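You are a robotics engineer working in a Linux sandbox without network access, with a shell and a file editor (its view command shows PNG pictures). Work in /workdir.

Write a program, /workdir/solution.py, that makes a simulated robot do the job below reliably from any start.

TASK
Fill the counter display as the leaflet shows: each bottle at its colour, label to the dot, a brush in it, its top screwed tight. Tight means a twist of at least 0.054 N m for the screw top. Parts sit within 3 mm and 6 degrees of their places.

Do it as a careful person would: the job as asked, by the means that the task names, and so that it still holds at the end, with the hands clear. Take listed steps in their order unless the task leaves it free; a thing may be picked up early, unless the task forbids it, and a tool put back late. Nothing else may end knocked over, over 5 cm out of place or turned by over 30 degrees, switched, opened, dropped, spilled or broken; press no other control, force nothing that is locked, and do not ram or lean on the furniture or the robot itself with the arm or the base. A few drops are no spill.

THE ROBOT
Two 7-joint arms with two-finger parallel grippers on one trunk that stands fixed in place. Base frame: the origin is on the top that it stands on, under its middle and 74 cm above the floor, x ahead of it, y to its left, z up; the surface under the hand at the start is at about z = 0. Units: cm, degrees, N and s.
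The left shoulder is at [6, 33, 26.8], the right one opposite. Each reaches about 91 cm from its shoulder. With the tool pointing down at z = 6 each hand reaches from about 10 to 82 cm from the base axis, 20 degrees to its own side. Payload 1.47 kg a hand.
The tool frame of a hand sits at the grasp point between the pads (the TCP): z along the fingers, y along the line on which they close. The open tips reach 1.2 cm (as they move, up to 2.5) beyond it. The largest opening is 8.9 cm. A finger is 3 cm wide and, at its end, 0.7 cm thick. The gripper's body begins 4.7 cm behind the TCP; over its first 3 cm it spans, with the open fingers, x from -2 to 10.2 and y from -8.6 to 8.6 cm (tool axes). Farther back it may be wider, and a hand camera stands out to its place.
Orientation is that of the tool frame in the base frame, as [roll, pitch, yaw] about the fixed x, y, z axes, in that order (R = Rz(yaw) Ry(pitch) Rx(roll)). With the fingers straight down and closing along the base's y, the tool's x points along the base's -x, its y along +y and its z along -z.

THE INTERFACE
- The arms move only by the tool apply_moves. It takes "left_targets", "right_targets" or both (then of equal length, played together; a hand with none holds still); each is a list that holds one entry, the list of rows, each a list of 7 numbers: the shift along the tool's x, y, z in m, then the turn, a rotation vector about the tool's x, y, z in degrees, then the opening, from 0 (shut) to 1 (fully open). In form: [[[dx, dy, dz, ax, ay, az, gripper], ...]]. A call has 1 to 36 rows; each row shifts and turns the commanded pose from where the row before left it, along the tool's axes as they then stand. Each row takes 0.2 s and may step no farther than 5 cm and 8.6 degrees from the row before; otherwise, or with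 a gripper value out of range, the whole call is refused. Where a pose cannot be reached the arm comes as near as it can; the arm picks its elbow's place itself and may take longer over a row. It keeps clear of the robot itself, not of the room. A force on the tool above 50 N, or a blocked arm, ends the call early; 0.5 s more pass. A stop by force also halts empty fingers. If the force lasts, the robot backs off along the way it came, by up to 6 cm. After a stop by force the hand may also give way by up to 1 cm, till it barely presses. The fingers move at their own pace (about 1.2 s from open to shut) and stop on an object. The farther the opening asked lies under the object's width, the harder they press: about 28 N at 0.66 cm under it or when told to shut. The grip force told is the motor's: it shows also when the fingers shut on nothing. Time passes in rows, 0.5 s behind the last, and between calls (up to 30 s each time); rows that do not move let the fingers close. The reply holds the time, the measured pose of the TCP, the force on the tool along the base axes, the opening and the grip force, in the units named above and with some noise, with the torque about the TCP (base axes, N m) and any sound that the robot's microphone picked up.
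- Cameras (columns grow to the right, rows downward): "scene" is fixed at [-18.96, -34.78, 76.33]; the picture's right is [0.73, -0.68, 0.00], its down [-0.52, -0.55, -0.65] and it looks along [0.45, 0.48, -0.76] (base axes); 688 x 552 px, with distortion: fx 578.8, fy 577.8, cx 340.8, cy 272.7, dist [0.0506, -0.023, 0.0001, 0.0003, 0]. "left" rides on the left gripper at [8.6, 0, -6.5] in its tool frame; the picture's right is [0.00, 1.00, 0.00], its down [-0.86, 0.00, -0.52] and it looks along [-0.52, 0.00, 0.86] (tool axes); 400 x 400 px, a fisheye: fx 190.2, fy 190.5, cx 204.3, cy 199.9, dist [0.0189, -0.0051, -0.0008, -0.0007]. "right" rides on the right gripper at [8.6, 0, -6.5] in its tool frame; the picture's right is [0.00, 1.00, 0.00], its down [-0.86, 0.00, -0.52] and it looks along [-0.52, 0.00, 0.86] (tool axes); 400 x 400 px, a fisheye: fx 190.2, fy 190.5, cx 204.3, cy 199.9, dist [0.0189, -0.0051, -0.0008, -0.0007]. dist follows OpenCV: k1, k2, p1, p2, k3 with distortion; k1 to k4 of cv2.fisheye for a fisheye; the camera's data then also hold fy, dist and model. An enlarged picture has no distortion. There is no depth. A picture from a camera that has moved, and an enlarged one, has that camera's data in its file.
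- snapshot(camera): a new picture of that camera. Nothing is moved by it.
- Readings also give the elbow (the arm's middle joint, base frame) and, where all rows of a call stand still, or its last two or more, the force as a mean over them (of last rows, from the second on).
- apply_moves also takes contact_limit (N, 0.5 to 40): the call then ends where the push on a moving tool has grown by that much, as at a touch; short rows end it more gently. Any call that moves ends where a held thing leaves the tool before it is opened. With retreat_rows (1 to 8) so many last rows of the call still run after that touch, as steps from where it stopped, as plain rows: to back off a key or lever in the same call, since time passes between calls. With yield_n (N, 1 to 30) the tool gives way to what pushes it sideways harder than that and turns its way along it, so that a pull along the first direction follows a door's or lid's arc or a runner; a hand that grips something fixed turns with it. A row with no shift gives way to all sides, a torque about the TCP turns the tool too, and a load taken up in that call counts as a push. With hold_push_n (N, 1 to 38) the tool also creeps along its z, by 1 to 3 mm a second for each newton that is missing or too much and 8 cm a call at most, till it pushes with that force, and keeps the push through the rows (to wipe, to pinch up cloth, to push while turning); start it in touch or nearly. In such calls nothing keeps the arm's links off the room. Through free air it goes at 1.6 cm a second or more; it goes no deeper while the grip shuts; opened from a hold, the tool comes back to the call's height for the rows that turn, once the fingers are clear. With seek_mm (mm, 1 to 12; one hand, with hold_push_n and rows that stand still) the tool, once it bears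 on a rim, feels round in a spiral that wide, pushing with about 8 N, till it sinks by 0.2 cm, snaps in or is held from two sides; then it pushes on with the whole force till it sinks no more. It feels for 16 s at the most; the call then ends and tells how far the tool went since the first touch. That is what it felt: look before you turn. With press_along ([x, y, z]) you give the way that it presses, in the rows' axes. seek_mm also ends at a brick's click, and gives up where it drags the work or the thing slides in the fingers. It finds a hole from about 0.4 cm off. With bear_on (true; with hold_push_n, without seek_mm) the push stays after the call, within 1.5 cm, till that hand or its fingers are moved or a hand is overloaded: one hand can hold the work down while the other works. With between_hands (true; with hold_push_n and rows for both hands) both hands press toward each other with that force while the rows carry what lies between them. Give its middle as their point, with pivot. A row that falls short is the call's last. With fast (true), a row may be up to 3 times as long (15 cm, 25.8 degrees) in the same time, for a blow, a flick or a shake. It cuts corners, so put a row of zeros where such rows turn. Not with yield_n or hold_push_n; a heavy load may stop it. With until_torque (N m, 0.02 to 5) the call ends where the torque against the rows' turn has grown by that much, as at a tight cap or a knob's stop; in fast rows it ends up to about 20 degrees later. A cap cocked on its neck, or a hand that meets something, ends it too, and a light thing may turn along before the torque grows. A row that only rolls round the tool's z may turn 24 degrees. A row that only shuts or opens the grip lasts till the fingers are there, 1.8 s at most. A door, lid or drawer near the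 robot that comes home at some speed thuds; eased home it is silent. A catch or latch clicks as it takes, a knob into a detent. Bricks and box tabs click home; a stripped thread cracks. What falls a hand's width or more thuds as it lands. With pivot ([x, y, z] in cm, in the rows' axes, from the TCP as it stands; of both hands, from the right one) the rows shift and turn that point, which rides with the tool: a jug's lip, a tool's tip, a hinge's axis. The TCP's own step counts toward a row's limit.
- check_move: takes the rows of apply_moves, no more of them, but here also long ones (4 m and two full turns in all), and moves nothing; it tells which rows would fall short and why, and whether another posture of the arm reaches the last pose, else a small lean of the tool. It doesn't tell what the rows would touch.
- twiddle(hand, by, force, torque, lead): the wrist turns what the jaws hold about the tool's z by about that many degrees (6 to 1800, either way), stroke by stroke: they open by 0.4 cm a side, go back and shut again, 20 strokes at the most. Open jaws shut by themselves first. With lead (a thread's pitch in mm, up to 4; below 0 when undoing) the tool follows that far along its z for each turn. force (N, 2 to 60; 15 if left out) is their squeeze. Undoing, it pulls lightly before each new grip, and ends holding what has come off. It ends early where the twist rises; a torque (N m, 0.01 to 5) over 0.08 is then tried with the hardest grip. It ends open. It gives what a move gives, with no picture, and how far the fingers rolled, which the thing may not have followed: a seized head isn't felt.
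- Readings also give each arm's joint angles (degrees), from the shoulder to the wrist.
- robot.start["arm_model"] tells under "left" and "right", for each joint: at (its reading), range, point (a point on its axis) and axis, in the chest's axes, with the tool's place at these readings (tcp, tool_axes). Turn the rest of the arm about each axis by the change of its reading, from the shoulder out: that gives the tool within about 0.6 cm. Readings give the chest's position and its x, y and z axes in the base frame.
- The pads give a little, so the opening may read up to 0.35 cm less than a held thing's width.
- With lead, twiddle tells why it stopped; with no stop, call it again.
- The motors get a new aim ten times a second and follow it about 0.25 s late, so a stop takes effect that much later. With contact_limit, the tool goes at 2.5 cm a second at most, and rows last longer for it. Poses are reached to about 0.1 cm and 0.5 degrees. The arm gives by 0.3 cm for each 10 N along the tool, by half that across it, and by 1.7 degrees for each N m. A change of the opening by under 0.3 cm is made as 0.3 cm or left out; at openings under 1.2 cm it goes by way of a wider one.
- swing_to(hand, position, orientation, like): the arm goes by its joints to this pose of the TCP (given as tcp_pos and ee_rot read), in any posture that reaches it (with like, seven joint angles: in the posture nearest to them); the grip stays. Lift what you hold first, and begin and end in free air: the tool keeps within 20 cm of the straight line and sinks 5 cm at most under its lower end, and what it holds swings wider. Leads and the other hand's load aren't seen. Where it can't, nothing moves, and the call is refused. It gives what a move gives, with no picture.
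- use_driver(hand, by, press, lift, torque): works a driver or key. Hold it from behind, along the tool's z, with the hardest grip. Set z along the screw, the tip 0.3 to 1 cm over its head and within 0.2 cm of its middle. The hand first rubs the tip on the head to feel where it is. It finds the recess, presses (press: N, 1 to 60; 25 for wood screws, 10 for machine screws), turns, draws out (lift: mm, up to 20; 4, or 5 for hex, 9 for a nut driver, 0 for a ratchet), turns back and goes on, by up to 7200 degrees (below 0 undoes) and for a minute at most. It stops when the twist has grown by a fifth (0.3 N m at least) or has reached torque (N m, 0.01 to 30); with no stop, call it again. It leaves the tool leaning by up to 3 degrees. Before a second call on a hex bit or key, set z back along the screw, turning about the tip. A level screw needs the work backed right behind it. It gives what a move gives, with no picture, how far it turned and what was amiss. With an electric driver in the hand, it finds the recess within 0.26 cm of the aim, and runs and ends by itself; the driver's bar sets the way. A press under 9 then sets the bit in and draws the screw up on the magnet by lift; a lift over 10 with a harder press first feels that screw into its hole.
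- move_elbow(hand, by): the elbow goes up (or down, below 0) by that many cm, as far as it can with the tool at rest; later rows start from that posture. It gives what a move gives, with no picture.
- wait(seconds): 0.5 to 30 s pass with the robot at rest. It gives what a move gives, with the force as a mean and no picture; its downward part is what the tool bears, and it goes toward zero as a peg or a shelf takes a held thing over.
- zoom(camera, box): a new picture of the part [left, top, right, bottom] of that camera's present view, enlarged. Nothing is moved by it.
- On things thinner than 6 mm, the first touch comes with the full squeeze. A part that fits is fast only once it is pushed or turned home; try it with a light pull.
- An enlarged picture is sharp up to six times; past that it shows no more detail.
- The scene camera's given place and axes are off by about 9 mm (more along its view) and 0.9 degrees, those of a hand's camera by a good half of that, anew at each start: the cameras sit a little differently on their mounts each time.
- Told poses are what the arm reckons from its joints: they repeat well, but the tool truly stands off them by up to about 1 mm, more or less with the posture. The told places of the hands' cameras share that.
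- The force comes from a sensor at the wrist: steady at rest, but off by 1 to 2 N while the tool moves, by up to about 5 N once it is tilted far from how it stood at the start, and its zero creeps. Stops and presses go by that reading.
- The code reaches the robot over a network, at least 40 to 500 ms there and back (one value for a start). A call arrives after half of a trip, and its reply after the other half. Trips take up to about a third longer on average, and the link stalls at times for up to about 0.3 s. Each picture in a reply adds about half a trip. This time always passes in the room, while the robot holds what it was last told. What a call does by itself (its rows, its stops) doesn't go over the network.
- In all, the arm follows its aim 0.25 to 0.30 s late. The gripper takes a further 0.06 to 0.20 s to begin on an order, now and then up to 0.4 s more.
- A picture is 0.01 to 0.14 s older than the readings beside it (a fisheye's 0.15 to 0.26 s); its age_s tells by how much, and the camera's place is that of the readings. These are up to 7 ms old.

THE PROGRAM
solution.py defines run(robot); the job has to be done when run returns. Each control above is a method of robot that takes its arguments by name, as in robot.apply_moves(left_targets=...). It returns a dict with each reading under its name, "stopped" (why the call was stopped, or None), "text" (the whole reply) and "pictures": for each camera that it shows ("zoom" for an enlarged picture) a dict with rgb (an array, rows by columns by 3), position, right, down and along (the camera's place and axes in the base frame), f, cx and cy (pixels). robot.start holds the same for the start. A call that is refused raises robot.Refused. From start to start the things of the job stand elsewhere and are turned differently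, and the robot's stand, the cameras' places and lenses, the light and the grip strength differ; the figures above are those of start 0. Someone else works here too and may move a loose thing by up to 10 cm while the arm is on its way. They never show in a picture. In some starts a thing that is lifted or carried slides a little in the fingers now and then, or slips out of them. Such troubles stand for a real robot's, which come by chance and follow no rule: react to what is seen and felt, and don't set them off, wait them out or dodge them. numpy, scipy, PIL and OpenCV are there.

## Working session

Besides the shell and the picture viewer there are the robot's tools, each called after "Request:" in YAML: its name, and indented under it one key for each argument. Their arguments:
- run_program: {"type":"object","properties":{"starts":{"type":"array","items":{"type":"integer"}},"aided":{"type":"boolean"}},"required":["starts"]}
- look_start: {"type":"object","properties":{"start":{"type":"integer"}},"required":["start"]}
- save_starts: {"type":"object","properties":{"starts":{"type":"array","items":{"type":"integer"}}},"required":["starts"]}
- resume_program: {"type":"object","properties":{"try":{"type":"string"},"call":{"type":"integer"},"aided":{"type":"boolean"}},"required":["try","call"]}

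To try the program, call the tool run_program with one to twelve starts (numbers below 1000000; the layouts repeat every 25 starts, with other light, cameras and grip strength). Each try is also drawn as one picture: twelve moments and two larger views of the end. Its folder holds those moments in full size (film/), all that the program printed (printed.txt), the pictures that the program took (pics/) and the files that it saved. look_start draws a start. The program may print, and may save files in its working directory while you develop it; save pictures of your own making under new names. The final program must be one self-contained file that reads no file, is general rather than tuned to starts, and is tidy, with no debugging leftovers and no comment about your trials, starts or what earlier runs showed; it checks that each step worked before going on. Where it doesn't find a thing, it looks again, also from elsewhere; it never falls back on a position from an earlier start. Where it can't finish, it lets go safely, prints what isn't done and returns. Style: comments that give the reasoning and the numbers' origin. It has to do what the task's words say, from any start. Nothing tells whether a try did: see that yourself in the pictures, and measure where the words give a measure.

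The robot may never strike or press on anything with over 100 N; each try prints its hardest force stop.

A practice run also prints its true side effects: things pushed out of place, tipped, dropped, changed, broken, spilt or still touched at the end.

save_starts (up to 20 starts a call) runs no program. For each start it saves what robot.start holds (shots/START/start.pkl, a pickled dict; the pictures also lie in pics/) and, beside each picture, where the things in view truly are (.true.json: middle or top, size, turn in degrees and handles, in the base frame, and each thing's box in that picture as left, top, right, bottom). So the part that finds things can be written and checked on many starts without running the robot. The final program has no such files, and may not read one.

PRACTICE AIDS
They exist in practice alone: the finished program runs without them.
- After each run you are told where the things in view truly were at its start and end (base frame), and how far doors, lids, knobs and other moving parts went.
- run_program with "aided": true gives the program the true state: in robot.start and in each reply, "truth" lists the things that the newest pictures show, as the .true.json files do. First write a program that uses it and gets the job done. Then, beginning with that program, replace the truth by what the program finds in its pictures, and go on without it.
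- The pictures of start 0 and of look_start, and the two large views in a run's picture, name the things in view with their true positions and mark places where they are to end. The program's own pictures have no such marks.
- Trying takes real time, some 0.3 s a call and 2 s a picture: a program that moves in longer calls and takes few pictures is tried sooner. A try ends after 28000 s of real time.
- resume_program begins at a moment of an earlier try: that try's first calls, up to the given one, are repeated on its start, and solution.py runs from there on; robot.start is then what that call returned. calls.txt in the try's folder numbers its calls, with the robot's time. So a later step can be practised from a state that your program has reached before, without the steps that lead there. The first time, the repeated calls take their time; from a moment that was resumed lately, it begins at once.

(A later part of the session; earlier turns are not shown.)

Request:
run_program:
  starts: [130,132,136,138,140,141,143,148,149,126,133,134]
  aided: true

```text
start 130: the program ran to its end; ended at 2321 s after 1202 calls; force stops 0; side effects: none; picture: runs/035_start130/film.png
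truly, at the start (base frame, cm): counter display middle [16.5, 16.2, 1.1], turned 19.0 degrees; bottle brush insert middle [16.4, -7.6, 3.4], turned -96.0 degrees; square bottle middle [-5.0, -9.9, 2.5], turned 55.0 degrees; bottle brush insert middle [16.0, -11.1, 3.4], turned -96.0 degrees; square bottle middle [21.1, 48.4, 2.5], turned 54.0 degrees; bottle brush insert middle [15.6, -14.6, 3.4], turned -96.0 degrees; bottle brush insert middle [20.4, -8.0, 3.4], turned -96.0 degrees; square bottle middle [27.0, 56.4, 2.5], turned -173.0 degrees; bottle brush insert middle [20.0, -11.5, 3.4], turned -96.0 degrees; square bottle middle [16.1, -28.7, 2.5], turned -150.0 degrees; bottle brush insert middle [19.6, -15.0, 3.4], turned -96.0 degrees; header card middle [30.5, -11.5, 6.1], turned -71.0 degrees; screw top middle [18.1, 39.5, 1.7], turned -109.0 degrees; screw top middle [24.9, 32.4, 1.0], turned 74.0 degrees; screw top middle [26.2, 48.6, 1.0], turned -65.0 degrees; screw top middle [17.3, 31.0, 1.0], turned 46.0 degrees
truly, at the end (base frame, cm): counter display middle [16.6, 16.2, 1.1], turned 19.0 degrees; square bottle middle [4.8, 12.0, 3.7], turned 20.0 degrees; square bottle middle [9.5, 13.7, 3.7], turned 20.0 degrees; bottle brush insert middle [14.2, 15.3, 4.5], turned -37.0 degrees; square bottle middle [14.2, 15.3, 3.7], turned 20.0 degrees; bottle brush insert middle [23.7, 18.7, 4.5], turned -67.0 degrees; square bottle middle [18.9, 17.0, 3.7], turned 20.0 degrees; square bottle middle [23.6, 18.7, 3.7], turned 20.0 degrees; square bottle middle [28.4, 20.3, 3.7], turned 20.0 degrees; header card middle [15.1, 20.1, 6.3], turned 19.0 degrees; screw top middle [14.2, 15.3, 6.7], turned 152.0 degrees; screw top middle [28.4, 20.3, 6.7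], turned 70.0 degrees; screw top middle [4.8, 12.0, 6.7], turned 158.0 degrees; screw top middle [18.9, 17.0, 6.7], turned -66.0 degrees; screw top middle [9.5, 13.7, 6.7], turned -45.0 degrees; screw top middle [23.6, 18.7, 6.7], turned -55.0 degrees
The display is filled.

start 132: the program ran to its end; ended at 1944 s after 1144 calls; force stops 0; side effects: none; picture: runs/035_start132/film.png
truly, at the start (base frame, cm): counter display middle [19.1, 8.2, 1.1], turned -88.0 degrees; square bottle middle [15.1, 57.8, 2.5], turned -122.0 degrees; bottle brush insert middle [19.7, -15.1, 3.4], turned -95.0 degrees; square bottle middle [5.2, -24.0, 2.5], turned 110.0 degrees; bottle brush insert middle [19.4, -18.6, 3.4], turned -95.0 degrees; square bottle middle [44.4, 36.7, 2.5], turned 7.0 degrees; bottle brush insert middle [19.1, -22.1, 3.4], turned -95.0 degrees; square bottle middle [19.6, 47.6, 2.5], turned -100.0 degrees; bottle brush insert middle [23.7, -15.4, 3.4], turned -95.0 degrees; square bottle middle [26.6, 55.6, 2.5], turned -54.0 degrees; bottle brush insert middle [23.4, -18.9, 3.4], turned -95.0 degrees; square bottle middle [26.9, -33.1, 2.5], turned -34.0 degrees; bottle brush insert middle [23.1, -22.4, 3.4], turned -95.0 degrees; header card middle [32.2, -12.1, 6.1], turned -87.0 degrees; screw top middle [28.3, 24.6, 1.7], turned -72.0 degrees; screw top middle [17.1, 31.0, 1.0], turned 82.0 degrees
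truly, at the end (base frame, cm): counter display middle [19.1, 8.2, 1.1], turned -88.0 degrees; square bottle middle [18.8, 20.7, 3.7], turned -89.0 degrees; bottle brush insert middle [19.7, -15.1, 3.4], turned -95.0 degrees; square bottle middle [5.2, -24.5, 2.5], turned 136.0 degrees; bottle brush insert middle [19.4, -18.6, 3.4], turned -95.0 degrees; square bottle middle [19.0, 10.7, 3.7], turned -89.0 degrees; bottle brush insert middle [19.1, -22.1, 3.4], turned -95.0 degrees; square bottle middle [19.1, 5.7, 3.7], turned -88.0 degrees; bottle brush insert middle [23.7, -15.4, 3.4], turned -95.0 degrees; square bottle middle [19.3, 0.7, 3.7], turned -89.0 degrees; bottle brush insert middle [23.4, -18.9, 3.4], turned -95.0 degrees; square bottle middle [19.4, -4.3, 3.7], turned -88.0 degrees; bottle brush insert middle [23.1, -22.4, 3.4], turned -95.0 degrees; header card middle [32.2, -12.1, 6.1], turned -87.0 degrees; screw top middle [28.3, 24.6, 1.7], turned -72.0 degrees; screw top middle [17.1, 31.0, 1.0], turned 82.0 degrees
Not done: 1 x bottle, 6 x brush, 6 x top, 1 x card, as a bottle can't be found or brought to its place.

start 136: the program ran to its end; ended at 2124 s after 1090 calls; force stops 0; side effects: none; picture: runs/035_start136/film.png
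truly, at the start (base frame, cm): counter display middle [20.1, 8.9, 1.1], turned -88.0 degrees; square bottle middle [15.4, 57.4, 2.5], turned -84.0 degrees; bottle brush insert middle [15.2, -13.7, 3.4], turned -81.0 degrees; square bottle middle [9.5, -22.3, 2.5], turned 25.0 degrees; bottle brush insert middle [15.8, -17.2, 3.4], turned -81.0 degrees; square bottle middle [38.9, 33.6, 2.5], turned -96.0 degrees; bottle brush insert middle [16.3, -20.6, 3.4], turned -81.0 degrees; square bottle middle [19.7, 41.3, 2.5], turned 177.0 degrees; bottle brush insert middle [19.1, -13.1, 3.4], turned -81.0 degrees; square bottle middle [33.8, 38.9, 2.5], turned 101.0 degrees; bottle brush insert middle [19.7, -16.5, 3.4], turned -81.0 degrees; square bottle middle [36.7, -37.1, 2.5], turned 7.0 degrees; bottle brush insert middle [20.3, -20.0, 3.4], turned -81.0 degrees; header card middle [36.1, -5.7, 6.1], turned -61.0 degrees; screw top middle [4.1, 19.7, 1.0], turned 106.0 degrees; screw top middle [15.0, 35.0, 1.0], turned 102.0 degrees
truly, at the end (base frame, cm): counter display middle [20.1, 8.9, 1.1], turned -88.0 degrees; square bottle middle [19.6, 21.4, 3.7], turned -87.0 degrees; square bottle middle [19.8, 16.4, 3.7], turned -87.0 degrees; square bottle middle [20.0, 11.4, 3.7], turned -87.0 degrees; square bottle middle [20.1, 6.3, 3.7], turned -87.0 degrees; square bottle middle [20.3, 1.4, 3.7], turned -87.0 degrees; square bottle middle [20.5, -3.6, 3.7], turned -87.0 degrees; header card middle [24.3, 9.0, 6.3], turned -88.0 degrees; screw top middle [19.6, 21.4, 6.7], turned -108.0 degrees; screw top middle [20.5, -3.6, 6.7], turned -38.0 degrees; screw top middle [19.8, 16.4, 6.7], turned -21.0 degrees; screw top middle [20.0, 11.4, 6.7], turned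 -169.0 degrees; screw top middle [20.3, 1.4, 6.7], turned -99.0 degrees; screw top middle [20.1, 6.3, 6.7], turned -94.0 degrees
The display is filled.

start 138: the program ran to its end; ended at 1306 s after 955 calls; force stops 0; side effects: none; picture: runs/035_start138/film.png
truly, at the start (base frame, cm): counter display middle [23.2, -0.6, 1.1], turned -85.0 degrees; square bottle middle [12.9, 40.9, 2.5], turned 80.0 degrees; bottle brush insert middle [22.5, -21.0, 3.4], turned -99.0 degrees; square bottle middle [9.7, -12.7, 2.5], turned 169.0 degrees; bottle brush insert middle [22.0, -24.5, 3.4], turned -99.0 degrees; square bottle middle [14.5, 27.6, 2.5], turned -159.0 degrees; bottle brush insert middle [21.4, -27.9, 3.4], turned -99.0 degrees; square bottle middle [21.1, 33.4, 2.5], turned -99.0 degrees; bottle brush insert middle [26.5, -21.6, 3.4], turned -99.0 degrees; square bottle middle [15.7, 34.8, 2.5], turned 4.0 degrees; bottle brush insert middle [25.9, -25.1, 3.4], turned -99.0 degrees; square bottle middle [25.1, -36.4, 2.5], turned -23.0 degrees; bottle brush insert middle [25.4, -28.6, 3.4], turned -99.0 degrees; header card middle [35.6, -29.7, 6.1], turned -88.0 degrees; screw top middle [12.5, 10.0, 1.0], turned 140.0 degrees; screw top middle [12.5, 21.7, 1.7], turned -62.0 degrees
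truly, at the end (base frame, cm): counter display middle [23.2, -0.6, 1.1], turned -85.0 degrees; square bottle middle [22.1, 11.8, 3.7], turned -85.0 degrees; bottle brush insert middle [22.5, -21.0, 3.4], turned -99.0 degrees; square bottle middle [22.6, 6.8, 3.7], turned -85.0 degrees; bottle brush insert middle [22.0, -24.5, 3.4], turned -99.0 degrees; square bottle middle [23.0, 1.8, 3.7], turned -85.0 degrees; bottle brush insert middle [21.4, -27.9, 3.4], turned -99.0 degrees; square bottle middle [23.5, -3.2, 3.7], turned -85.0 degrees; bottle brush insert middle [26.5, -21.6, 3.4], turned -99.0 degrees; square bottle middle [23.9, -8.1, 3.7], turned -85.0 degrees; bottle brush insert middle [25.9, -25.1, 3.4], turned -99.0 degrees; square bottle middle [23.3, -33.6, 1.4], turned 159.0 degrees; bottle brush insert middle [25.4, -28.6, 3.4], turned -99.0 degrees; header card middle [35.6, -29.7, 6.1], turned -88.0 degrees; screw top middle [12.5, 10.0, 1.0], turned 140.0 degrees; screw top middle [12.5, 21.7, 1.7], turned -62.0 degrees
Not done: 1 x bottle, 6 x brush, 6 x top, 1 x card, as a bottle can't be found or brought to its place.

start 140: the program ran to its end; ended at 2264 s after 1272 calls; force stops 0; side effects: none; picture: runs/035_start140/film.png
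truly, at the start (base frame, cm): counter display middle [21.5, -21.1, 1.1], turned -90.0 degrees; square bottle middle [9.5, 18.5, 2.5], turned -177.0 degrees; bottle brush insert middle [22.7, -43.8, 3.4], turned -84.0 degrees; square bottle middle [15.8, -48.8, 2.5], turned 5.0 degrees; bottle brush insert middle [23.0, -47.3, 3.4], turned -84.0 degrees; square bottle middle [45.3, 8.0, 2.5], turned -140.0 degrees; bottle brush insert middle [23.4, -50.8, 3.4], turned -84.0 degrees; square bottle middle [21.7, 16.8, 2.5], turned -85.0 degrees; bottle brush insert middle [26.6, -43.4, 3.4], turned -84.0 degrees; square bottle middle [36.1, 11.0, 2.5], turned -144.0 degrees; bottle brush insert middle [27.0, -46.9, 3.4], turned -84.0 degrees; square bottle middle [20.6, -57.5, 2.5], turned -69.0 degrees; bottle brush insert middle [27.4, -50.4, 3.4], turned -84.0 degrees; header card middle [36.1, -46.5, 6.1], turned -84.0 degrees; screw top middle [6.5, -6.1, 1.0], turned 16.0 degrees; screw top middle [17.3, 0.0, 1.7], turned -120.0 degrees
truly, at the end (base frame, cm): counter display middle [21.6, -21.1, 1.1], turned -90.0 degrees; square bottle middle [21.6, -8.6, 3.7], turned -90.0 degrees; bottle brush insert middle [21.6, -8.6, 4.5], turned 7.0 degrees; square bottle middle [21.6, -13.6, 3.7], turned -89.0 degrees; bottle brush insert middle [21.6, -18.6, 4.5], turned -83.0 degrees; square bottle middle [21.6, -18.6, 3.7], turned -89.0 degrees; bottle brush insert middle [21.5, -28.6, 4.5], turned -55.0 degrees; square bottle middle [21.5, -23.6, 3.7], turned -89.0 degrees; bottle brush insert middle [21.6, -13.6, 4.5], turned -108.0 degrees; square bottle middle [21.5, -28.6, 3.7], turned -90.0 degrees; bottle brush insert middle [21.5, -23.6, 4.5], turned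 -23.0 degrees; square bottle middle [21.5, -33.6, 3.7], turned -89.0 degrees; bottle brush insert middle [21.5, -33.6, 4.5], turned -32.0 degrees; header card middle [36.1, -46.5, 6.1], turned -84.0 degrees; screw top middle [21.5, -23.6, 6.7], turned -45.0 degrees; screw top middle [21.6, -13.6, 6.7], turned -149.0 degrees
Not done: 1 x card, as a card can't be found or brought to its place.

start 141: the program ran to its end; ended at 2206 s after 1219 calls; force stops 0; side effects: none; picture: runs/035_start141/film.png
truly, at the start (base frame, cm): counter display middle [17.3, -18.7, 1.1], turned 7.0 degrees; square bottle middle [17.1, 29.4, 2.5], turned 2.0 degrees; bottle brush insert middle [20.4, -37.6, 3.4], turned -78.0 degrees; square bottle middle [26.9, -55.0, 2.5], turned -89.0 degrees; bottle brush insert middle [21.2, -41.0, 3.4], turned -78.0 degrees; square bottle middle [30.9, 11.1, 2.5], turned 35.0 degrees; bottle brush insert middle [21.9, -44.4, 3.4], turned -78.0 degrees; square bottle middle [17.8, 17.8, 2.5], turned 104.0 degrees; bottle brush insert middle [24.3, -36.7, 3.4], turned -78.0 degrees; square bottle middle [28.8, 26.0, 2.5], turned -124.0 degrees; bottle brush insert middle [25.1, -40.2, 3.4], turned -78.0 degrees; square bottle middle [20.0, -58.2, 2.5], turned -123.0 degrees; bottle brush insert middle [25.8, -43.6, 3.4], turned -78.0 degrees; header card middle [36.5, -38.6, 6.1], turned -58.0 degrees; screw top middle [17.0, -0.9, 1.0], turned 16.0 degrees; screw top middle [9.1, 1.5, 1.0], turned -179.0 degrees
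truly, at the end (base frame, cm): counter display middle [17.3, -18.7, 1.1], turned 7.0 degrees; square bottle middle [4.9, -20.2, 3.7], turned 8.0 degrees; bottle brush insert middle [4.9, -20.3, 4.5], turned 48.0 degrees; square bottle middle [9.9, -19.6, 3.7], turned 8.0 degrees; bottle brush insert middle [14.8, -19.0, 4.5], turned 14.0 degrees; square bottle middle [14.8, -19.0, 3.7], turned 8.0 degrees; bottle brush insert middle [29.7, -17.1, 4.5], turned -82.0 degrees; square bottle middle [19.8, -18.4, 3.7], turned 8.0 degrees; bottle brush insert middle [9.9, -19.7, 4.5], turned -20.0 degrees; square bottle middle [24.7, -17.7, 3.7], turned 8.0 degrees; bottle brush insert middle [19.8, -18.4, 4.5], turned -19.0 degrees; square bottle middle [29.7, -17.1, 3.7], turned 8.0 degrees; bottle brush insert middle [24.8, -17.7, 4.5], turned 12.0 degrees; header card middle [16.9, -14.5, 6.3], turned 7.0 degrees; screw top middle [9.9, -19.6, 6.7], turned 170.0 degrees; screw top middle [14.8, -19.0, 6.7], turned -21.0 degrees
The display is filled.

start 143: the program ran to its end; ended at 2011 s after 1240 calls; force stops 0; side effects: none; picture: runs/035_start143/film.png
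truly, at the start (base frame, cm): counter display middle [21.3, -1.6, 1.1], turned -89.0 degrees; square bottle middle [9.4, 23.9, 2.5], turned -108.0 degrees; bottle brush insert middle [16.0, -25.7, 3.4], turned -74.0 degrees; square bottle middle [22.2, -41.2, 2.5], turned 70.0 degrees; bottle brush insert middle [17.0, -29.1, 3.4], turned -74.0 degrees; square bottle middle [27.3, 35.4, 2.5], turned 111.0 degrees; bottle brush insert middle [17.9, -32.4, 3.4], turned -74.0 degrees; square bottle middle [6.1, 16.9, 2.5], turned 146.0 degrees; bottle brush insert middle [19.9, -24.6, 3.4], turned -74.0 degrees; square bottle middle [40.8, 21.3, 2.5], turned -41.0 degrees; bottle brush insert middle [20.8, -28.0, 3.4], turned -74.0 degrees; square bottle middle [42.2, -31.8, 2.5], turned -167.0 degrees; bottle brush insert middle [21.8, -31.4, 3.4], turned -74.0 degrees; header card middle [33.2, -25.2, 6.1], turned -95.0 degrees; screw top middle [5.1, 10.7, 1.0], turned -173.0 degrees; screw top middle [13.8, 27.3, 1.7], turned -88.0 degrees
truly, at the end (base frame, cm): counter display middle [21.3, -1.6, 1.1], turned -89.0 degrees; square bottle middle [21.0, 10.9, 3.7], turned -88.0 degrees; bottle brush insert middle [21.0, 10.9, 4.5], turned -31.0 degrees; square bottle middle [21.1, 5.9, 3.7], turned -88.0 degrees; bottle brush insert middle [21.2, 5.9, 4.5], turned -12.0 degrees; square bottle middle [21.2, 0.9, 3.7], turned -88.0 degrees; bottle brush insert middle [21.2, 0.9, 4.5], turned -2.0 degrees; square bottle middle [21.3, -4.1, 3.7], turned -88.0 degrees; bottle brush insert middle [21.4, -4.1, 4.5], turned -28.0 degrees; square bottle middle [21.5, -9.1, 3.7], turned -88.0 degrees; bottle brush insert middle [21.4, -9.1, 4.5], turned -31.0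 degrees; square bottle middle [21.6, -14.1, 3.7], turned -88.0 degrees; bottle brush insert middle [21.6, -14.1, 4.5], turned -29.0 degrees; header card middle [25.5, -1.6, 6.3], turned -89.0 degrees; screw top middle [21.3, -4.1, 6.7], turned -70.0 degrees; screw top middle [21.5, -9.1, 6.7], turned 158.0 degrees
The display is filled.

start 148: the program ran to its end; ended at 1832 s after 1076 calls; force stops 0; side effects: none; picture: runs/035_start148/film.png
truly, at the start (base frame, cm): counter display middle [23.1, -0.6, 1.1], turned 172.0 degrees; square bottle middle [18.4, 38.7, 2.5], turned 152.0 degrees; bottle brush insert middle [20.0, -19.2, 3.4], turned -119.0 degrees; square bottle middle [30.1, -37.7, 2.5], turned -170.0 degrees; bottle brush insert middle [18.2, -22.2, 3.4], turned -119.0 degrees; square bottle middle [33.8, 20.5, 2.5], turned -21.0 degrees; bottle brush insert middle [16.5, -25.3, 3.4], turned -119.0 degrees; bottle brush insert middle [23.4, -21.1, 3.4], turned -119.0 degrees; square bottle middle [35.1, 36.0, 2.5], turned -84.0 degrees; bottle brush insert middle [21.7, -24.2, 3.4], turned -119.0 degrees; square bottle middle [42.0, -37.8, 2.5], turned 132.0 degrees; bottle brush insert middle [20.0, -27.2, 3.4], turned -119.0 degrees; header card middle [37.7, -19.0, 6.1], turned -68.0 degrees; screw top middle [16.5, 11.7, 1.0], turned -175.0 degrees; screw top middle [25.0, 30.4, 1.7], turned -86.0 degrees; screw top middle [21.4, 20.1, 1.0], turned 37.0 degrees
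truly, at the end (base frame, cm): counter display middle [23.1, -0.6, 1.1], turned 172.0 degrees; square bottle middle [35.4, -2.3, 3.7], turned 173.0 degrees; square bottle middle [30.5, -1.7, 3.7], turned 173.0 degrees; square bottle middle [25.5, -0.9, 3.7], turned 173.0 degrees; square bottle middle [20.6, -0.2, 3.7], turned 173.0 degrees; square bottle middle [15.6, 0.4, 3.7], turned 173.0 degrees; square bottle middle [10.7, 1.1, 3.7], turned 172.0 degrees; header card middle [22.5, -4.7, 6.3], turned 172.0 degrees; screw top middle [35.4, -2.3, 6.7], turned 86.0 degrees; screw top middle [10.7, 1.1, 6.7], turned -154.0 degrees; screw top middle [20.6, -0.2, 6.7], turned 93.0 degrees; screw top middle [15.6, 0.4, 6.7], turned -67.0 degrees; screw top middle [25.5, -0.9, 6.7], turned -93.0 degrees; screw top middle [30.5, -1.7, 6.7], turned -13.0 degrees
The display is filled.

start 149: the program ran to its end; ended at 1928 s after 1294 calls; force stops 0; side effects: none; picture: runs/035_start149/film.png
truly, at the start (base frame, cm): counter display middle [22.7, -20.7, 1.1], turned -85.0 degrees; square bottle middle [12.8, 20.7, 2.5], turned 151.0 degrees; bottle brush insert middle [22.8, -44.8, 3.4], turned -105.0 degrees; square bottle middle [21.7, -62.1, 2.5], turned -115.0 degrees; bottle brush insert middle [21.8, -48.2, 3.4], turned -105.0 degrees; square bottle middle [41.2, 6.5, 2.5], turned 156.0 degrees; bottle brush insert middle [20.9, -51.6, 3.4], turned -105.0 degrees; square bottle middle [2.7, 9.9, 2.5], turned -109.0 degrees; bottle brush insert middle [26.6, -45.9, 3.4], turned -105.0 degrees; square bottle middle [31.8, 23.7, 2.5], turned 96.0 degrees; bottle brush insert middle [25.7, -49.3, 3.4], turned -105.0 degrees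; square bottle middle [28.4, -63.8, 2.5], turned -4.0 degrees; bottle brush insert middle [24.8, -52.7, 3.4], turned -105.0 degrees; header card middle [38.4, -42.1, 6.1], turned -91.0 degrees; screw top middle [3.9, -8.2, 1.0], turned -38.0 degrees; screw top middle [8.8, -0.9, 1.7], turned -70.0 degrees
truly, at the end (base frame, cm): counter display middle [22.7, -20.7, 1.1], turned -85.0 degrees; square bottle middle [21.7, -8.2, 3.7], turned -85.0 degrees; bottle brush insert middle [21.7, -8.3, 4.5], turned -21.0 degrees; square bottle middle [22.1, -13.2, 3.7], turned -85.0 degrees; bottle brush insert middle [22.5, -18.2, 4.5], turned -80.0 degrees; square bottle middle [22.5, -18.2, 3.7], turned -84.0 degrees; bottle brush insert middle [23.3, -28.1, 4.5], turned -50.0 degrees; square bottle middle [22.9, -23.2, 3.7], turned -85.0 degrees; bottle brush insert middle [22.1, -13.2, 4.5], turned -74.0 degrees; square bottle middle [23.3, -28.2, 3.7], turned -85.0 degrees; bottle brush insert middle [22.8, -23.2, 4.5], turned -49.0 degrees; square bottle middle [23.7, -33.2, 3.7], turned -85.0 degrees; bottle brush insert middle [23.7, -33.1, 4.5], turned -51.0 degrees; header card middle [38.4, -42.1, 6.1], turned -91.0 degrees; screw top middle [22.9, -23.2, 6.7], turned -96.0 degrees; screw top middle [23.3, -28.2, 6.7], turned -120.0 degrees
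Not done: 1 x card, as a card can't be found or brought to its place.

start 126: the program ran to its end; ended at 1263 s after 911 calls; force stops 0; side effects: none; picture: runs/035_start126/film.png
truly, at the start (base frame, cm): counter display middle [21.3, -11.2, 1.1], turned -87.0 degrees; square bottle middle [19.6, 35.4, 2.5], turned 161.0 degrees; bottle brush insert middle [22.4, -32.7, 3.4], turned -112.0 degrees; square bottle middle [6.2, -50.0, 2.5], turned -22.0 degrees; bottle brush insert middle [21.0, -35.9, 3.4], turned -112.0 degrees; square bottle middle [42.2, 22.1, 2.5], turned -44.0 degrees; bottle brush insert middle [19.7, -39.1, 3.4], turned -112.0 degrees; square bottle middle [32.2, 10.1, 2.5], turned -79.0 degrees; bottle brush insert middle [26.1, -34.2, 3.4], turned -112.0 degrees; square bottle middle [24.3, 26.1, 2.5], turned 70.0 degrees; bottle brush insert middle [24.7, -37.4, 3.4], turned -112.0 degrees; square bottle middle [13.8, -47.9, 2.5], turned -60.0 degrees; bottle brush insert middle [23.4, -40.7, 3.4], turned -112.0 degrees; header card middle [34.8, -30.8, 6.1], turned -87.0 degrees; screw top middle [6.4, 6.4, 1.0], turned 139.0 degrees; screw top middle [12.1, 17.4, 1.0], turned 133.0 degrees
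truly, at the end (base frame, cm): counter display middle [21.2, -11.2, 1.1], turned -87.0 degrees; square bottle middle [12.9, 44.1, 2.5], turned 132.0 degrees; bottle brush insert middle [22.4, -32.7, 3.4], turned -112.0 degrees; square bottle middle [20.7, -3.8, 3.7], turned -87.0 degrees; bottle brush insert middle [21.0, -35.9, 3.4], turned -112.0 degrees; square bottle middle [21.1, -8.7, 3.7], turned -87.0 degrees; bottle brush insert middle [19.7, -39.1, 3.4], turned -112.0 degrees; square bottle middle [21.3, -13.7, 3.7], turned -87.0 degrees; bottle brush insert middle [26.1, -34.2, 3.4], turned -112.0 degrees; square bottle middle [21.5, -18.7, 3.7], turned -87.0 degrees; bottle brush insert middle [24.7, -37.4, 3.4], turned -112.0 degrees; square bottle middle [21.8, -23.7, 3.7], turned -87.0 degrees; bottle brush insert middle [23.4, -40.7, 3.4], turned -112.0 degrees; header card middle [34.8, -30.8, 6.1], turned -87.0 degrees; screw top middle [18.9, 12.2, 1.0], turned 81.0 degrees; screw top middle [34.1, 18.4, 1.7], turned -70.0 degrees
Not done: 1 x bottle, 6 x brush, 6 x top, 1 x card, as a bottle can't be found or brought to its place.

start 133: the program ran to its end; ended at 1921 s after 1087 calls; force stops 0; side effects: none; picture: runs/035_start133/film.png
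truly, at the start (base frame, cm): counter display middle [25.1, 10.1, 1.1], turned -150.0 degrees; square bottle middle [16.0, 46.9, 2.5], turned 136.0 degrees; bottle brush insert middle [18.2, -16.7, 3.4], turned -58.0 degrees; square bottle middle [19.2, -38.6, 2.5], turned 120.0 degrees; bottle brush insert middle [20.1, -19.7, 3.4], turned -58.0 degrees; square bottle middle [39.6, 43.2, 2.5], turned -95.0 degrees; bottle brush insert middle [21.9, -22.6, 3.4], turned -58.0 degrees; square bottle middle [25.7, 45.0, 2.5], turned 58.0 degrees; bottle brush insert middle [21.7, -14.6, 3.4], turned -58.0 degrees; square bottle middle [34.7, 54.7, 2.5], turned 66.0 degrees; bottle brush insert middle [23.5, -17.5, 3.4], turned -58.0 degrees; square bottle middle [28.8, -29.7, 2.5], turned 146.0 degrees; bottle brush insert middle [25.3, -20.5, 3.4], turned -58.0 degrees; header card middle [37.0, -13.8, 6.1], turned -95.0 degrees; screw top middle [16.7, 37.4, 1.0], turned -14.0 degrees; screw top middle [4.1, 19.4, 1.0], turned 73.0 degrees
truly, at the end (base frame, cm): counter display middle [25.1, 10.1, 1.1], turned -150.0 degrees; square bottle middle [35.9, 16.4, 3.7], turned -149.0 degrees; square bottle middle [31.6, 13.8, 3.7], turned -149.0 degrees; bottle brush insert middle [22.9, 8.8, 4.5], turned -1.0 degrees; square bottle middle [27.3, 11.3, 3.7], turned -149.0 degrees; bottle brush insert middle [14.3, 3.8, 4.5], turned -60.0 degrees; square bottle middle [23.0, 8.8, 3.7], turned -149.0 degrees; square bottle middle [18.6, 6.3, 3.7], turned -149.0 degrees; square bottle middle [14.3, 3.8, 3.7], turned -149.0 degrees; bottle brush insert middle [18.6, 6.2, 4.5], turned -27.0 degrees; header card middle [27.2, 6.4, 6.3], turned -150.0 degrees; screw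 top middle [18.6, 6.3, 6.7], turned -46.0 degrees; screw top middle [35.9, 16.4, 6.7], turned 109.0 degrees; screw top middle [27.3, 11.3, 6.7], turned -24.0 degrees; screw top middle [23.0, 8.8, 6.7], turned -11.0 degrees; screw top middle [31.6, 13.8, 6.7], turned -95.0 degrees
The display is filled.

start 134: the program ran to its end; ended at 2161 s after 1309 calls; force stops 0; side effects: none; picture: runs/035_start134/film.png
truly, at the start (base frame, cm): counter display middle [26.6, 13.7, 1.1], turned -175.0 degrees; square bottle middle [8.9, 47.4, 2.5], turned -142.0 degrees; bottle brush insert middle [17.9, -3.4, 3.4], turned -98.0 degrees; square bottle middle [8.8, -16.9, 2.5], turned 126.0 degrees; bottle brush insert middle [17.4, -6.9, 3.4], turned -98.0 degrees; square bottle middle [26.7, 54.5, 2.5], turned 155.0 degrees; bottle brush insert middle [17.0, -10.3, 3.4], turned -98.0 degrees; square bottle middle [16.1, 43.0, 2.5], turned -147.0 degrees; bottle brush insert middle [21.9, -4.0, 3.4], turned -98.0 degrees; square bottle middle [37.5, 58.7, 2.5], turned -118.0 degrees; bottle brush insert middle [21.4, -7.4, 3.4], turned -98.0 degrees; square bottle middle [29.0, -23.4, 2.5], turned -4.0 degrees; bottle brush insert middle [20.9, -10.9, 3.4], turned -98.0 degrees; header card middle [37.7, -7.7, 6.1], turned -109.0 degrees; screw top middle [2.4, 21.8, 1.0], turned -158.0 degrees; screw top middle [34.9, 40.0, 1.0], turned -151.0 degrees
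truly, at the end (base frame, cm): counter display middle [26.6, 13.7, 1.1], turned -175.0 degrees; square bottle middle [39.1, 14.7, 3.7], turned -175.0 degrees; square bottle middle [34.1, 14.3, 3.7], turned -175.0 degrees; square bottle middle [29.1, 13.9, 3.7], turned -175.0 degrees; square bottle middle [24.1, 13.4, 3.7], turned -175.0 degrees; square bottle middle [19.1, 13.0, 3.7], turned -175.0 degrees; square bottle middle [14.1, 12.6, 3.7], turned -175.0 degrees; header card middle [38.1, -7.8, 6.1], turned -109.0 degrees; screw top middle [39.1, 14.7, 6.7], turned 172.0 degrees; screw top middle [24.1, 13.4, 6.7], turned -93.0 degrees; screw top middle [29.1, 13.9, 6.7], turned -73.0 degrees; screw top middle [14.1, 12.6, 6.7], turned -176.0 degrees; screw top middle [34.1, 14.3, 6.7], turned -71.0 degrees; screw top middle [19.1, 13.0, 6.7], turned -111.0 degrees
Not done: 1 x card, as a card can't be found or brought to its place.
```

```bash
cd /workdir; cat dev/troubles.sh dev/tr.sh; W=900 dev/troubles.sh 035
```

```text
#!/bin/bash
for d in /workdir/runs/$(printf %03d $1)_start*; do echo "== ${d##*start}: $(grep TROUBLE $d/trace.txt | sed "s/TROUBLE //; s/isn't where it was/MISSING/; s/the //g; s/there is //; s/would fall short from this posture/SHORT/" | awk '{t=$1; $1=""; if($0!=p){printf "%s%s;",t,$0} else printf "%s,",t; p=$0}' | cut -c1-${W:-420})"; done
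#!/bin/bash
# tr.sh RUN START [from_time] [to_time] [exclude regex]
f=$(ls -d /workdir/runs/$(printf %03d $1)_start$2)/trace.txt
awk -v a=${3:-0} -v b=${4:-999999} '($1+0>=a && $1+0<=b) || $1!~/^[0-9]/' $f | grep -v "every row is in reach\|${5:-recognise}" | sed 's/  */ /g; s/\[ /[/g; s/\. / /g; s/\.\]/]/g; s/ \]/]/g' | awk '{k=$2 $3 $4 $5 $6} k!=p && k!=pp && k!=ppp {print} {ppp=pp; pp=p; p=k}' | cut -c1-${W:-150}
== 112: 
== 113: 268 left arm SHORT;523 a bottle MISSING;641 left arm SHORT;649,654,662,667,676,687,695,708,712,736,749,766,
== 114: 332 a bottle MISSING;1615 no free way for left arm;1617,1617,
== 115: 483 a bottle MISSING;1381 a top MISSING;1751,1783,1816,1848,1880,1913,1945,1978,2010,2042,2074,2108,2140,
== 116: 856 a brush MISSING;1179 right arm SHORT;1206 no free way for right arm;1637 no free way for left arm;1680,1722 right arm SHORT;2086 right hand fell short by 0.6 cm;2097 right hand fell short by 0.8 cm;2108 no free way for right arm;2120 right arm SHORT;2132,2161 right hand fell short by 0.9 cm;2166 right hand fell short by 1.0 cm;2179 right hand fell short by 0.6 cm;2197 right arm SHORT;2208,2229 right hand fell short by 0.6 cm;2242,2260 right arm SHORT;
== 117: 783 a top MISSING;810,867 no free way for left arm;1018,1018,1179,1179,1184,1188,1188,
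== 118: 469 a bottle MISSING;488,585,606,626,644,662,681,702,720,739,760,778,798,816,
== 119: 337 a bottle MISSING;
== 120: 410 a bottle MISSING;460 left arm SHORT;741,751,1452 no free way for left arm;1864,1864,
== 121: 581 a brush MISSING;1424 no free way for left arm;1424,1714,
== 122: 1521 no free way for left arm;
== 123: 418 no free way for right arm;423,1131 a top MISSING;1418,1692 no hand can turn a top;1692,1692,1692,1692,1692,1692,1692,1692,1692,1692,1692,1692,
```

```bash
cd /workdir; W=900 dev/troubles.sh 35; grep -l GLITCH runs/035*/trace.txt; for s in 140 149 134; do echo "=== $s"; grep -n "DONE top 6" runs/035_start$s/trace.txt; done
```

```text
== 126: 494 a bottle MISSING;584,647,704,759,838,930,1002,1054,1091,1132,1188,1243,
== 130: 449 no free way for right arm;449,449,449,449,449,449,449,449,449,449,651 a bottle MISSING;1709 left arm SHORT;
== 132: 262 a bottle MISSING;349,519,749,817,876,981 left arm SHORT;1006 a bottle MISSING;1133,1175 left arm SHORT;1184 a bottle MISSING;1242,1559,1597 no free way for right arm;1628 a bottle MISSING;1926,
== 133: 1337 a top MISSING;
== 134: 902 a top MISSING;1844 a card MISSING;1868,1888,
== 136: 350 a bottle MISSING;1845 left arm SHORT;1871 left hand fell short by 2.9 cm;
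== 138: 297 a bottle MISSING;600,636,674,710,839,874,910,950,989,1024,1060,1106,1148,1184,1220,1256,1292,
== 140: 1916 a card MISSING;1942,1968,
== 141: 1496 a top doesn't get tight;
== 143: 381 a bottle MISSING;665,739 a brush MISSING;813,897,1949 card doesn't go down into slot;
== 148: 668 a brush MISSING;789,1418 a top MISSING;
== 149: 711 a top MISSING;1298 a top doesn't get tight;1638 a card MISSING;1658,1681,
=== 140
317:1905 DONE top 6 (array([ 0.05, 10.05, -0.5 ]), -45.0, 0)
=== 149
333:1628 DONE top 6 (array([ 0.04, -0.08, -0.5 ]), -96.0, 0)
=== 134
346:1839 DONE top 6 (array([10.08,  0.67, -0.5 ]), -93.0, 0)
```

```bash
cd /workdir; for a in "140 1905" "149 1628" "134 1839"; do set -- $a; echo "== $1"; W=170 dev/tr.sh 35 $1 $2 | head -30; done; cat dev/pics.py
```

```text
== 140
1905 DONE top 6 (array([0.05, 10.05, -0.5]), -45.0, 0)
1916 confirm card 0.39 [-0.2 0.52 -0] 7.4 0.82
1916 TROUBLE a card isn't where it was
1936 block rest 0.74 [36.51 -46.49 0] -84.0
1942 confirm card 0.39 [-0.23 0.62 -0] 8.56 0.82
1968 confirm card 0.38 [-0.21 0.63 -0] 8.25 0.82
1990 block rest 0.73 [36.51 -46.49 0] -84.0
2011 spots [0.76 0.59 0.58 0.57 0.5 0.41 0.41 0.37 0.23 0.17 0.16 0.16 0.16 0.15 0.14 0.14 0.14 0.14]
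2084 spots [0.75 0.74 0.55 0.52 0.25 0.18 0.18 0.15 0.15 0.15 0.13 0.13 0.13 0.13 0.12 0.12 0.12]
2165 spots [0.76 0.74 0.56 0.26 0.21 0.17 0.15 0.15 0.14 0.13 0.13 0.13 0.13 0.13 0.12 0.12 0.12]
2247 spots [0.77 0.74 0.58 0.25 0.18 0.17 0.16 0.15 0.15 0.15 0.13 0.13 0.12 0.12 0.12 0.12 0.12]
2259 REPORT square bottle (-0.0 0.1 z3.7 y0 t0) (-0.0 0.1 z3.7 y1 t0) (0.0 0.1 z3.7 y1 t0) (0.0 -0.0 z3.7 y1 t0) (0.0 -0.0 z3.7 y0 t0) (0.0 -0.0 z3.7 y1 t0)
2259 REPORT bottle brush insert (-0.0 0.1 z4.5 y97 t0) (0.0 0.1 z4.5 y7 t0) (0.0 -0.0 z4.5 y35 t0) (-0.0 0.1 z4.5 y-18 t0) (0.0 -0.0 z4.5 y67 t0) (0.0 -0.0 z4.5 y58 t0)
2259 REPORT screw top (0.0 -0.0 z6.7 y45 t0) (-0.0 0.1 z6.7 y-59 t0)
2259 REPORT header card
2264 END real 1514.74 cpu 146.9
== 149
1628 DONE top 6 (array([0.04, -0.08, -0.5]), -96.0, 0)
1638 confirm card 0.45 [0.17 0.22 -0] 8.06 0.82
1638 TROUBLE a card isn't where it was
1653 block rest 0.74 [38.49 -41.87 0] -92.0
1658 confirm card 0.52 [0.17 0.24 -0] 4.05 0.82
1675 block rest 0.73 [38.82 -41.87 0] -88.0
1681 confirm card 0.41 [-0.12 0.23 -0] 8.71 0.82
1696 block rest 0.73 [38.49 -41.87 0] -92.0
1714 spots [0.79 0.61 0.48 0.47 0.41 0.32 0.26 0.22 0.21 0.19 0.18 0.17 0.17 0.16 0.16 0.15 0.14 0.14]
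1776 spots [0.78 0.74 0.61 0.41 0.18 0.18 0.16 0.15 0.15 0.14 0.13 0.13 0.13 0.12]
1843 spots [0.78 0.74 0.59 0.49 0.41 0.2 0.18 0.16 0.15 0.15 0.13 0.12 0.12 0.12]
1913 spots [0.78 0.74 0.56 0.43 0.2 0.18 0.15 0.15 0.15 0.15 0.13 0.12 0.12 0.12 0.12 0.12 0.12]
1924 REPORT square bottle (-0.0 0.2 z3.7 y0 t0) (-0.0 0.2 z3.7 y0 t0) (-0.0 0.1 z3.7 y1 t0) (0.0 0.1 z3.7 y0 t0) (0.0 0.0 z3.7 y0 t0) (0.0 0.0 z3.7 y0 t0)
1924 REPORT bottle brush insert (0.1 0.2 z4.5 y64 t0) (-0.0 0.1 z4.5 y5 t0) (-0.1 0.1 z4.5 y35 t0) (-0.0 0.2 z4.5 y11 t0) (-0.0 -0.0 z4.5 y36 t0) (-0.1 0.0 z4.5 y34 t0)
1924 REPORT screw top (0.0 0.1 z6.7 y-11 t0) (0.0 0.0 z6.7 y-35 t0)
1924 REPORT header card
1928 END real 1420.47 cpu 152.97
== 134
1839 DONE top 6 (array([10.08, 0.67, -0.5]), -93.0, 0)
1844 confirm card 0.52 [0.39 -0.02 -0] 0.74 0.82
1844 TROUBLE a card isn't where it was
1863 block rest 0.79 [37.83 -7.55 0] -108.0
1868 confirm card 0.52 [0.39 -0.37 -0] 0.82 0.82
1884 block rest 0.78 [37.83 -7.55 0] -108.0
1888 confirm card 0.52 [0.4 -0.35 -0] 0.78 0.82
1926 spots [0.79 0.77 0.74 0.55 0.43 0.4 0.34 0.27 0.16 0.15 0.14 0.14 0.14 0.14 0.14 0.13 0.13 0.13]
1996 spots [0.76 0.16 0.16 0.15 0.15 0.14 0.14 0.13 0.13 0.13 0.13 0.12 0.12]
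2072 spots [0.76 0.17 0.15 0.15 0.15 0.14 0.14 0.13 0.12 0.12 0.12 0.12]
2156 REPORT square bottle (-0.0 0.2 z3.7 y0 t0) (-0.0 0.2 z3.7 y0 t0) (-0.0 0.1 z3.7 y0 t0) (0.0 0.2 z3.7 y0 t0) (0.0 0.1 z3.7 y0 t0) (0.0 0.1 z3.7 y0 t0)
2156 REPORT bottle brush insert (-0.0 0.2 z4.5 y88 t0) (0.0 0.2 z4.5 y93 t0) (0.0 0.1 z4.5 y82 t0) (0.1 0.1 z4.5 y59 t0) (-0.0 0.1 z4.5 y130 t0) (0.0 0.0 z4.5 y90 t0)
2156 REPORT screw top (-0.0 0.2 z6.7 y-13 t0) (0.0 0.2 z6.7 y82 t0)
2156 REPORT header card
2161 END real 1615.89 cpu 185.38
from env import *
# pics.py RUN START t0 t1 [filter tag] [cols] [size]
r=Run(f'/workdir/runs/{int(sys.argv[1]):03d}_start{sys.argv[2]}'); tag=sys.argv[5] if len(sys.argv)>5 else ''
I=[i for i,e in enumerate(r.log) if float(sys.argv[3])<=e['t']<=float(sys.argv[4]) and (not tag or e['tag'] in tag.split(',') or e['up'] in tag.split(','))]
mont([r.files[i] for i in I][:30],'/workdir/view/a.png',int(sys.argv[6]) if len(sys.argv)>6 else 5,int(sys.argv[7]) if len(sys.argv)>7 else 280,['%d %d %s'%(i,r.log[i]['t'],r.log[i]['tag'] if r.log[i]['tag']!='close_up' else r.log[i]['up']) for i in I])
```

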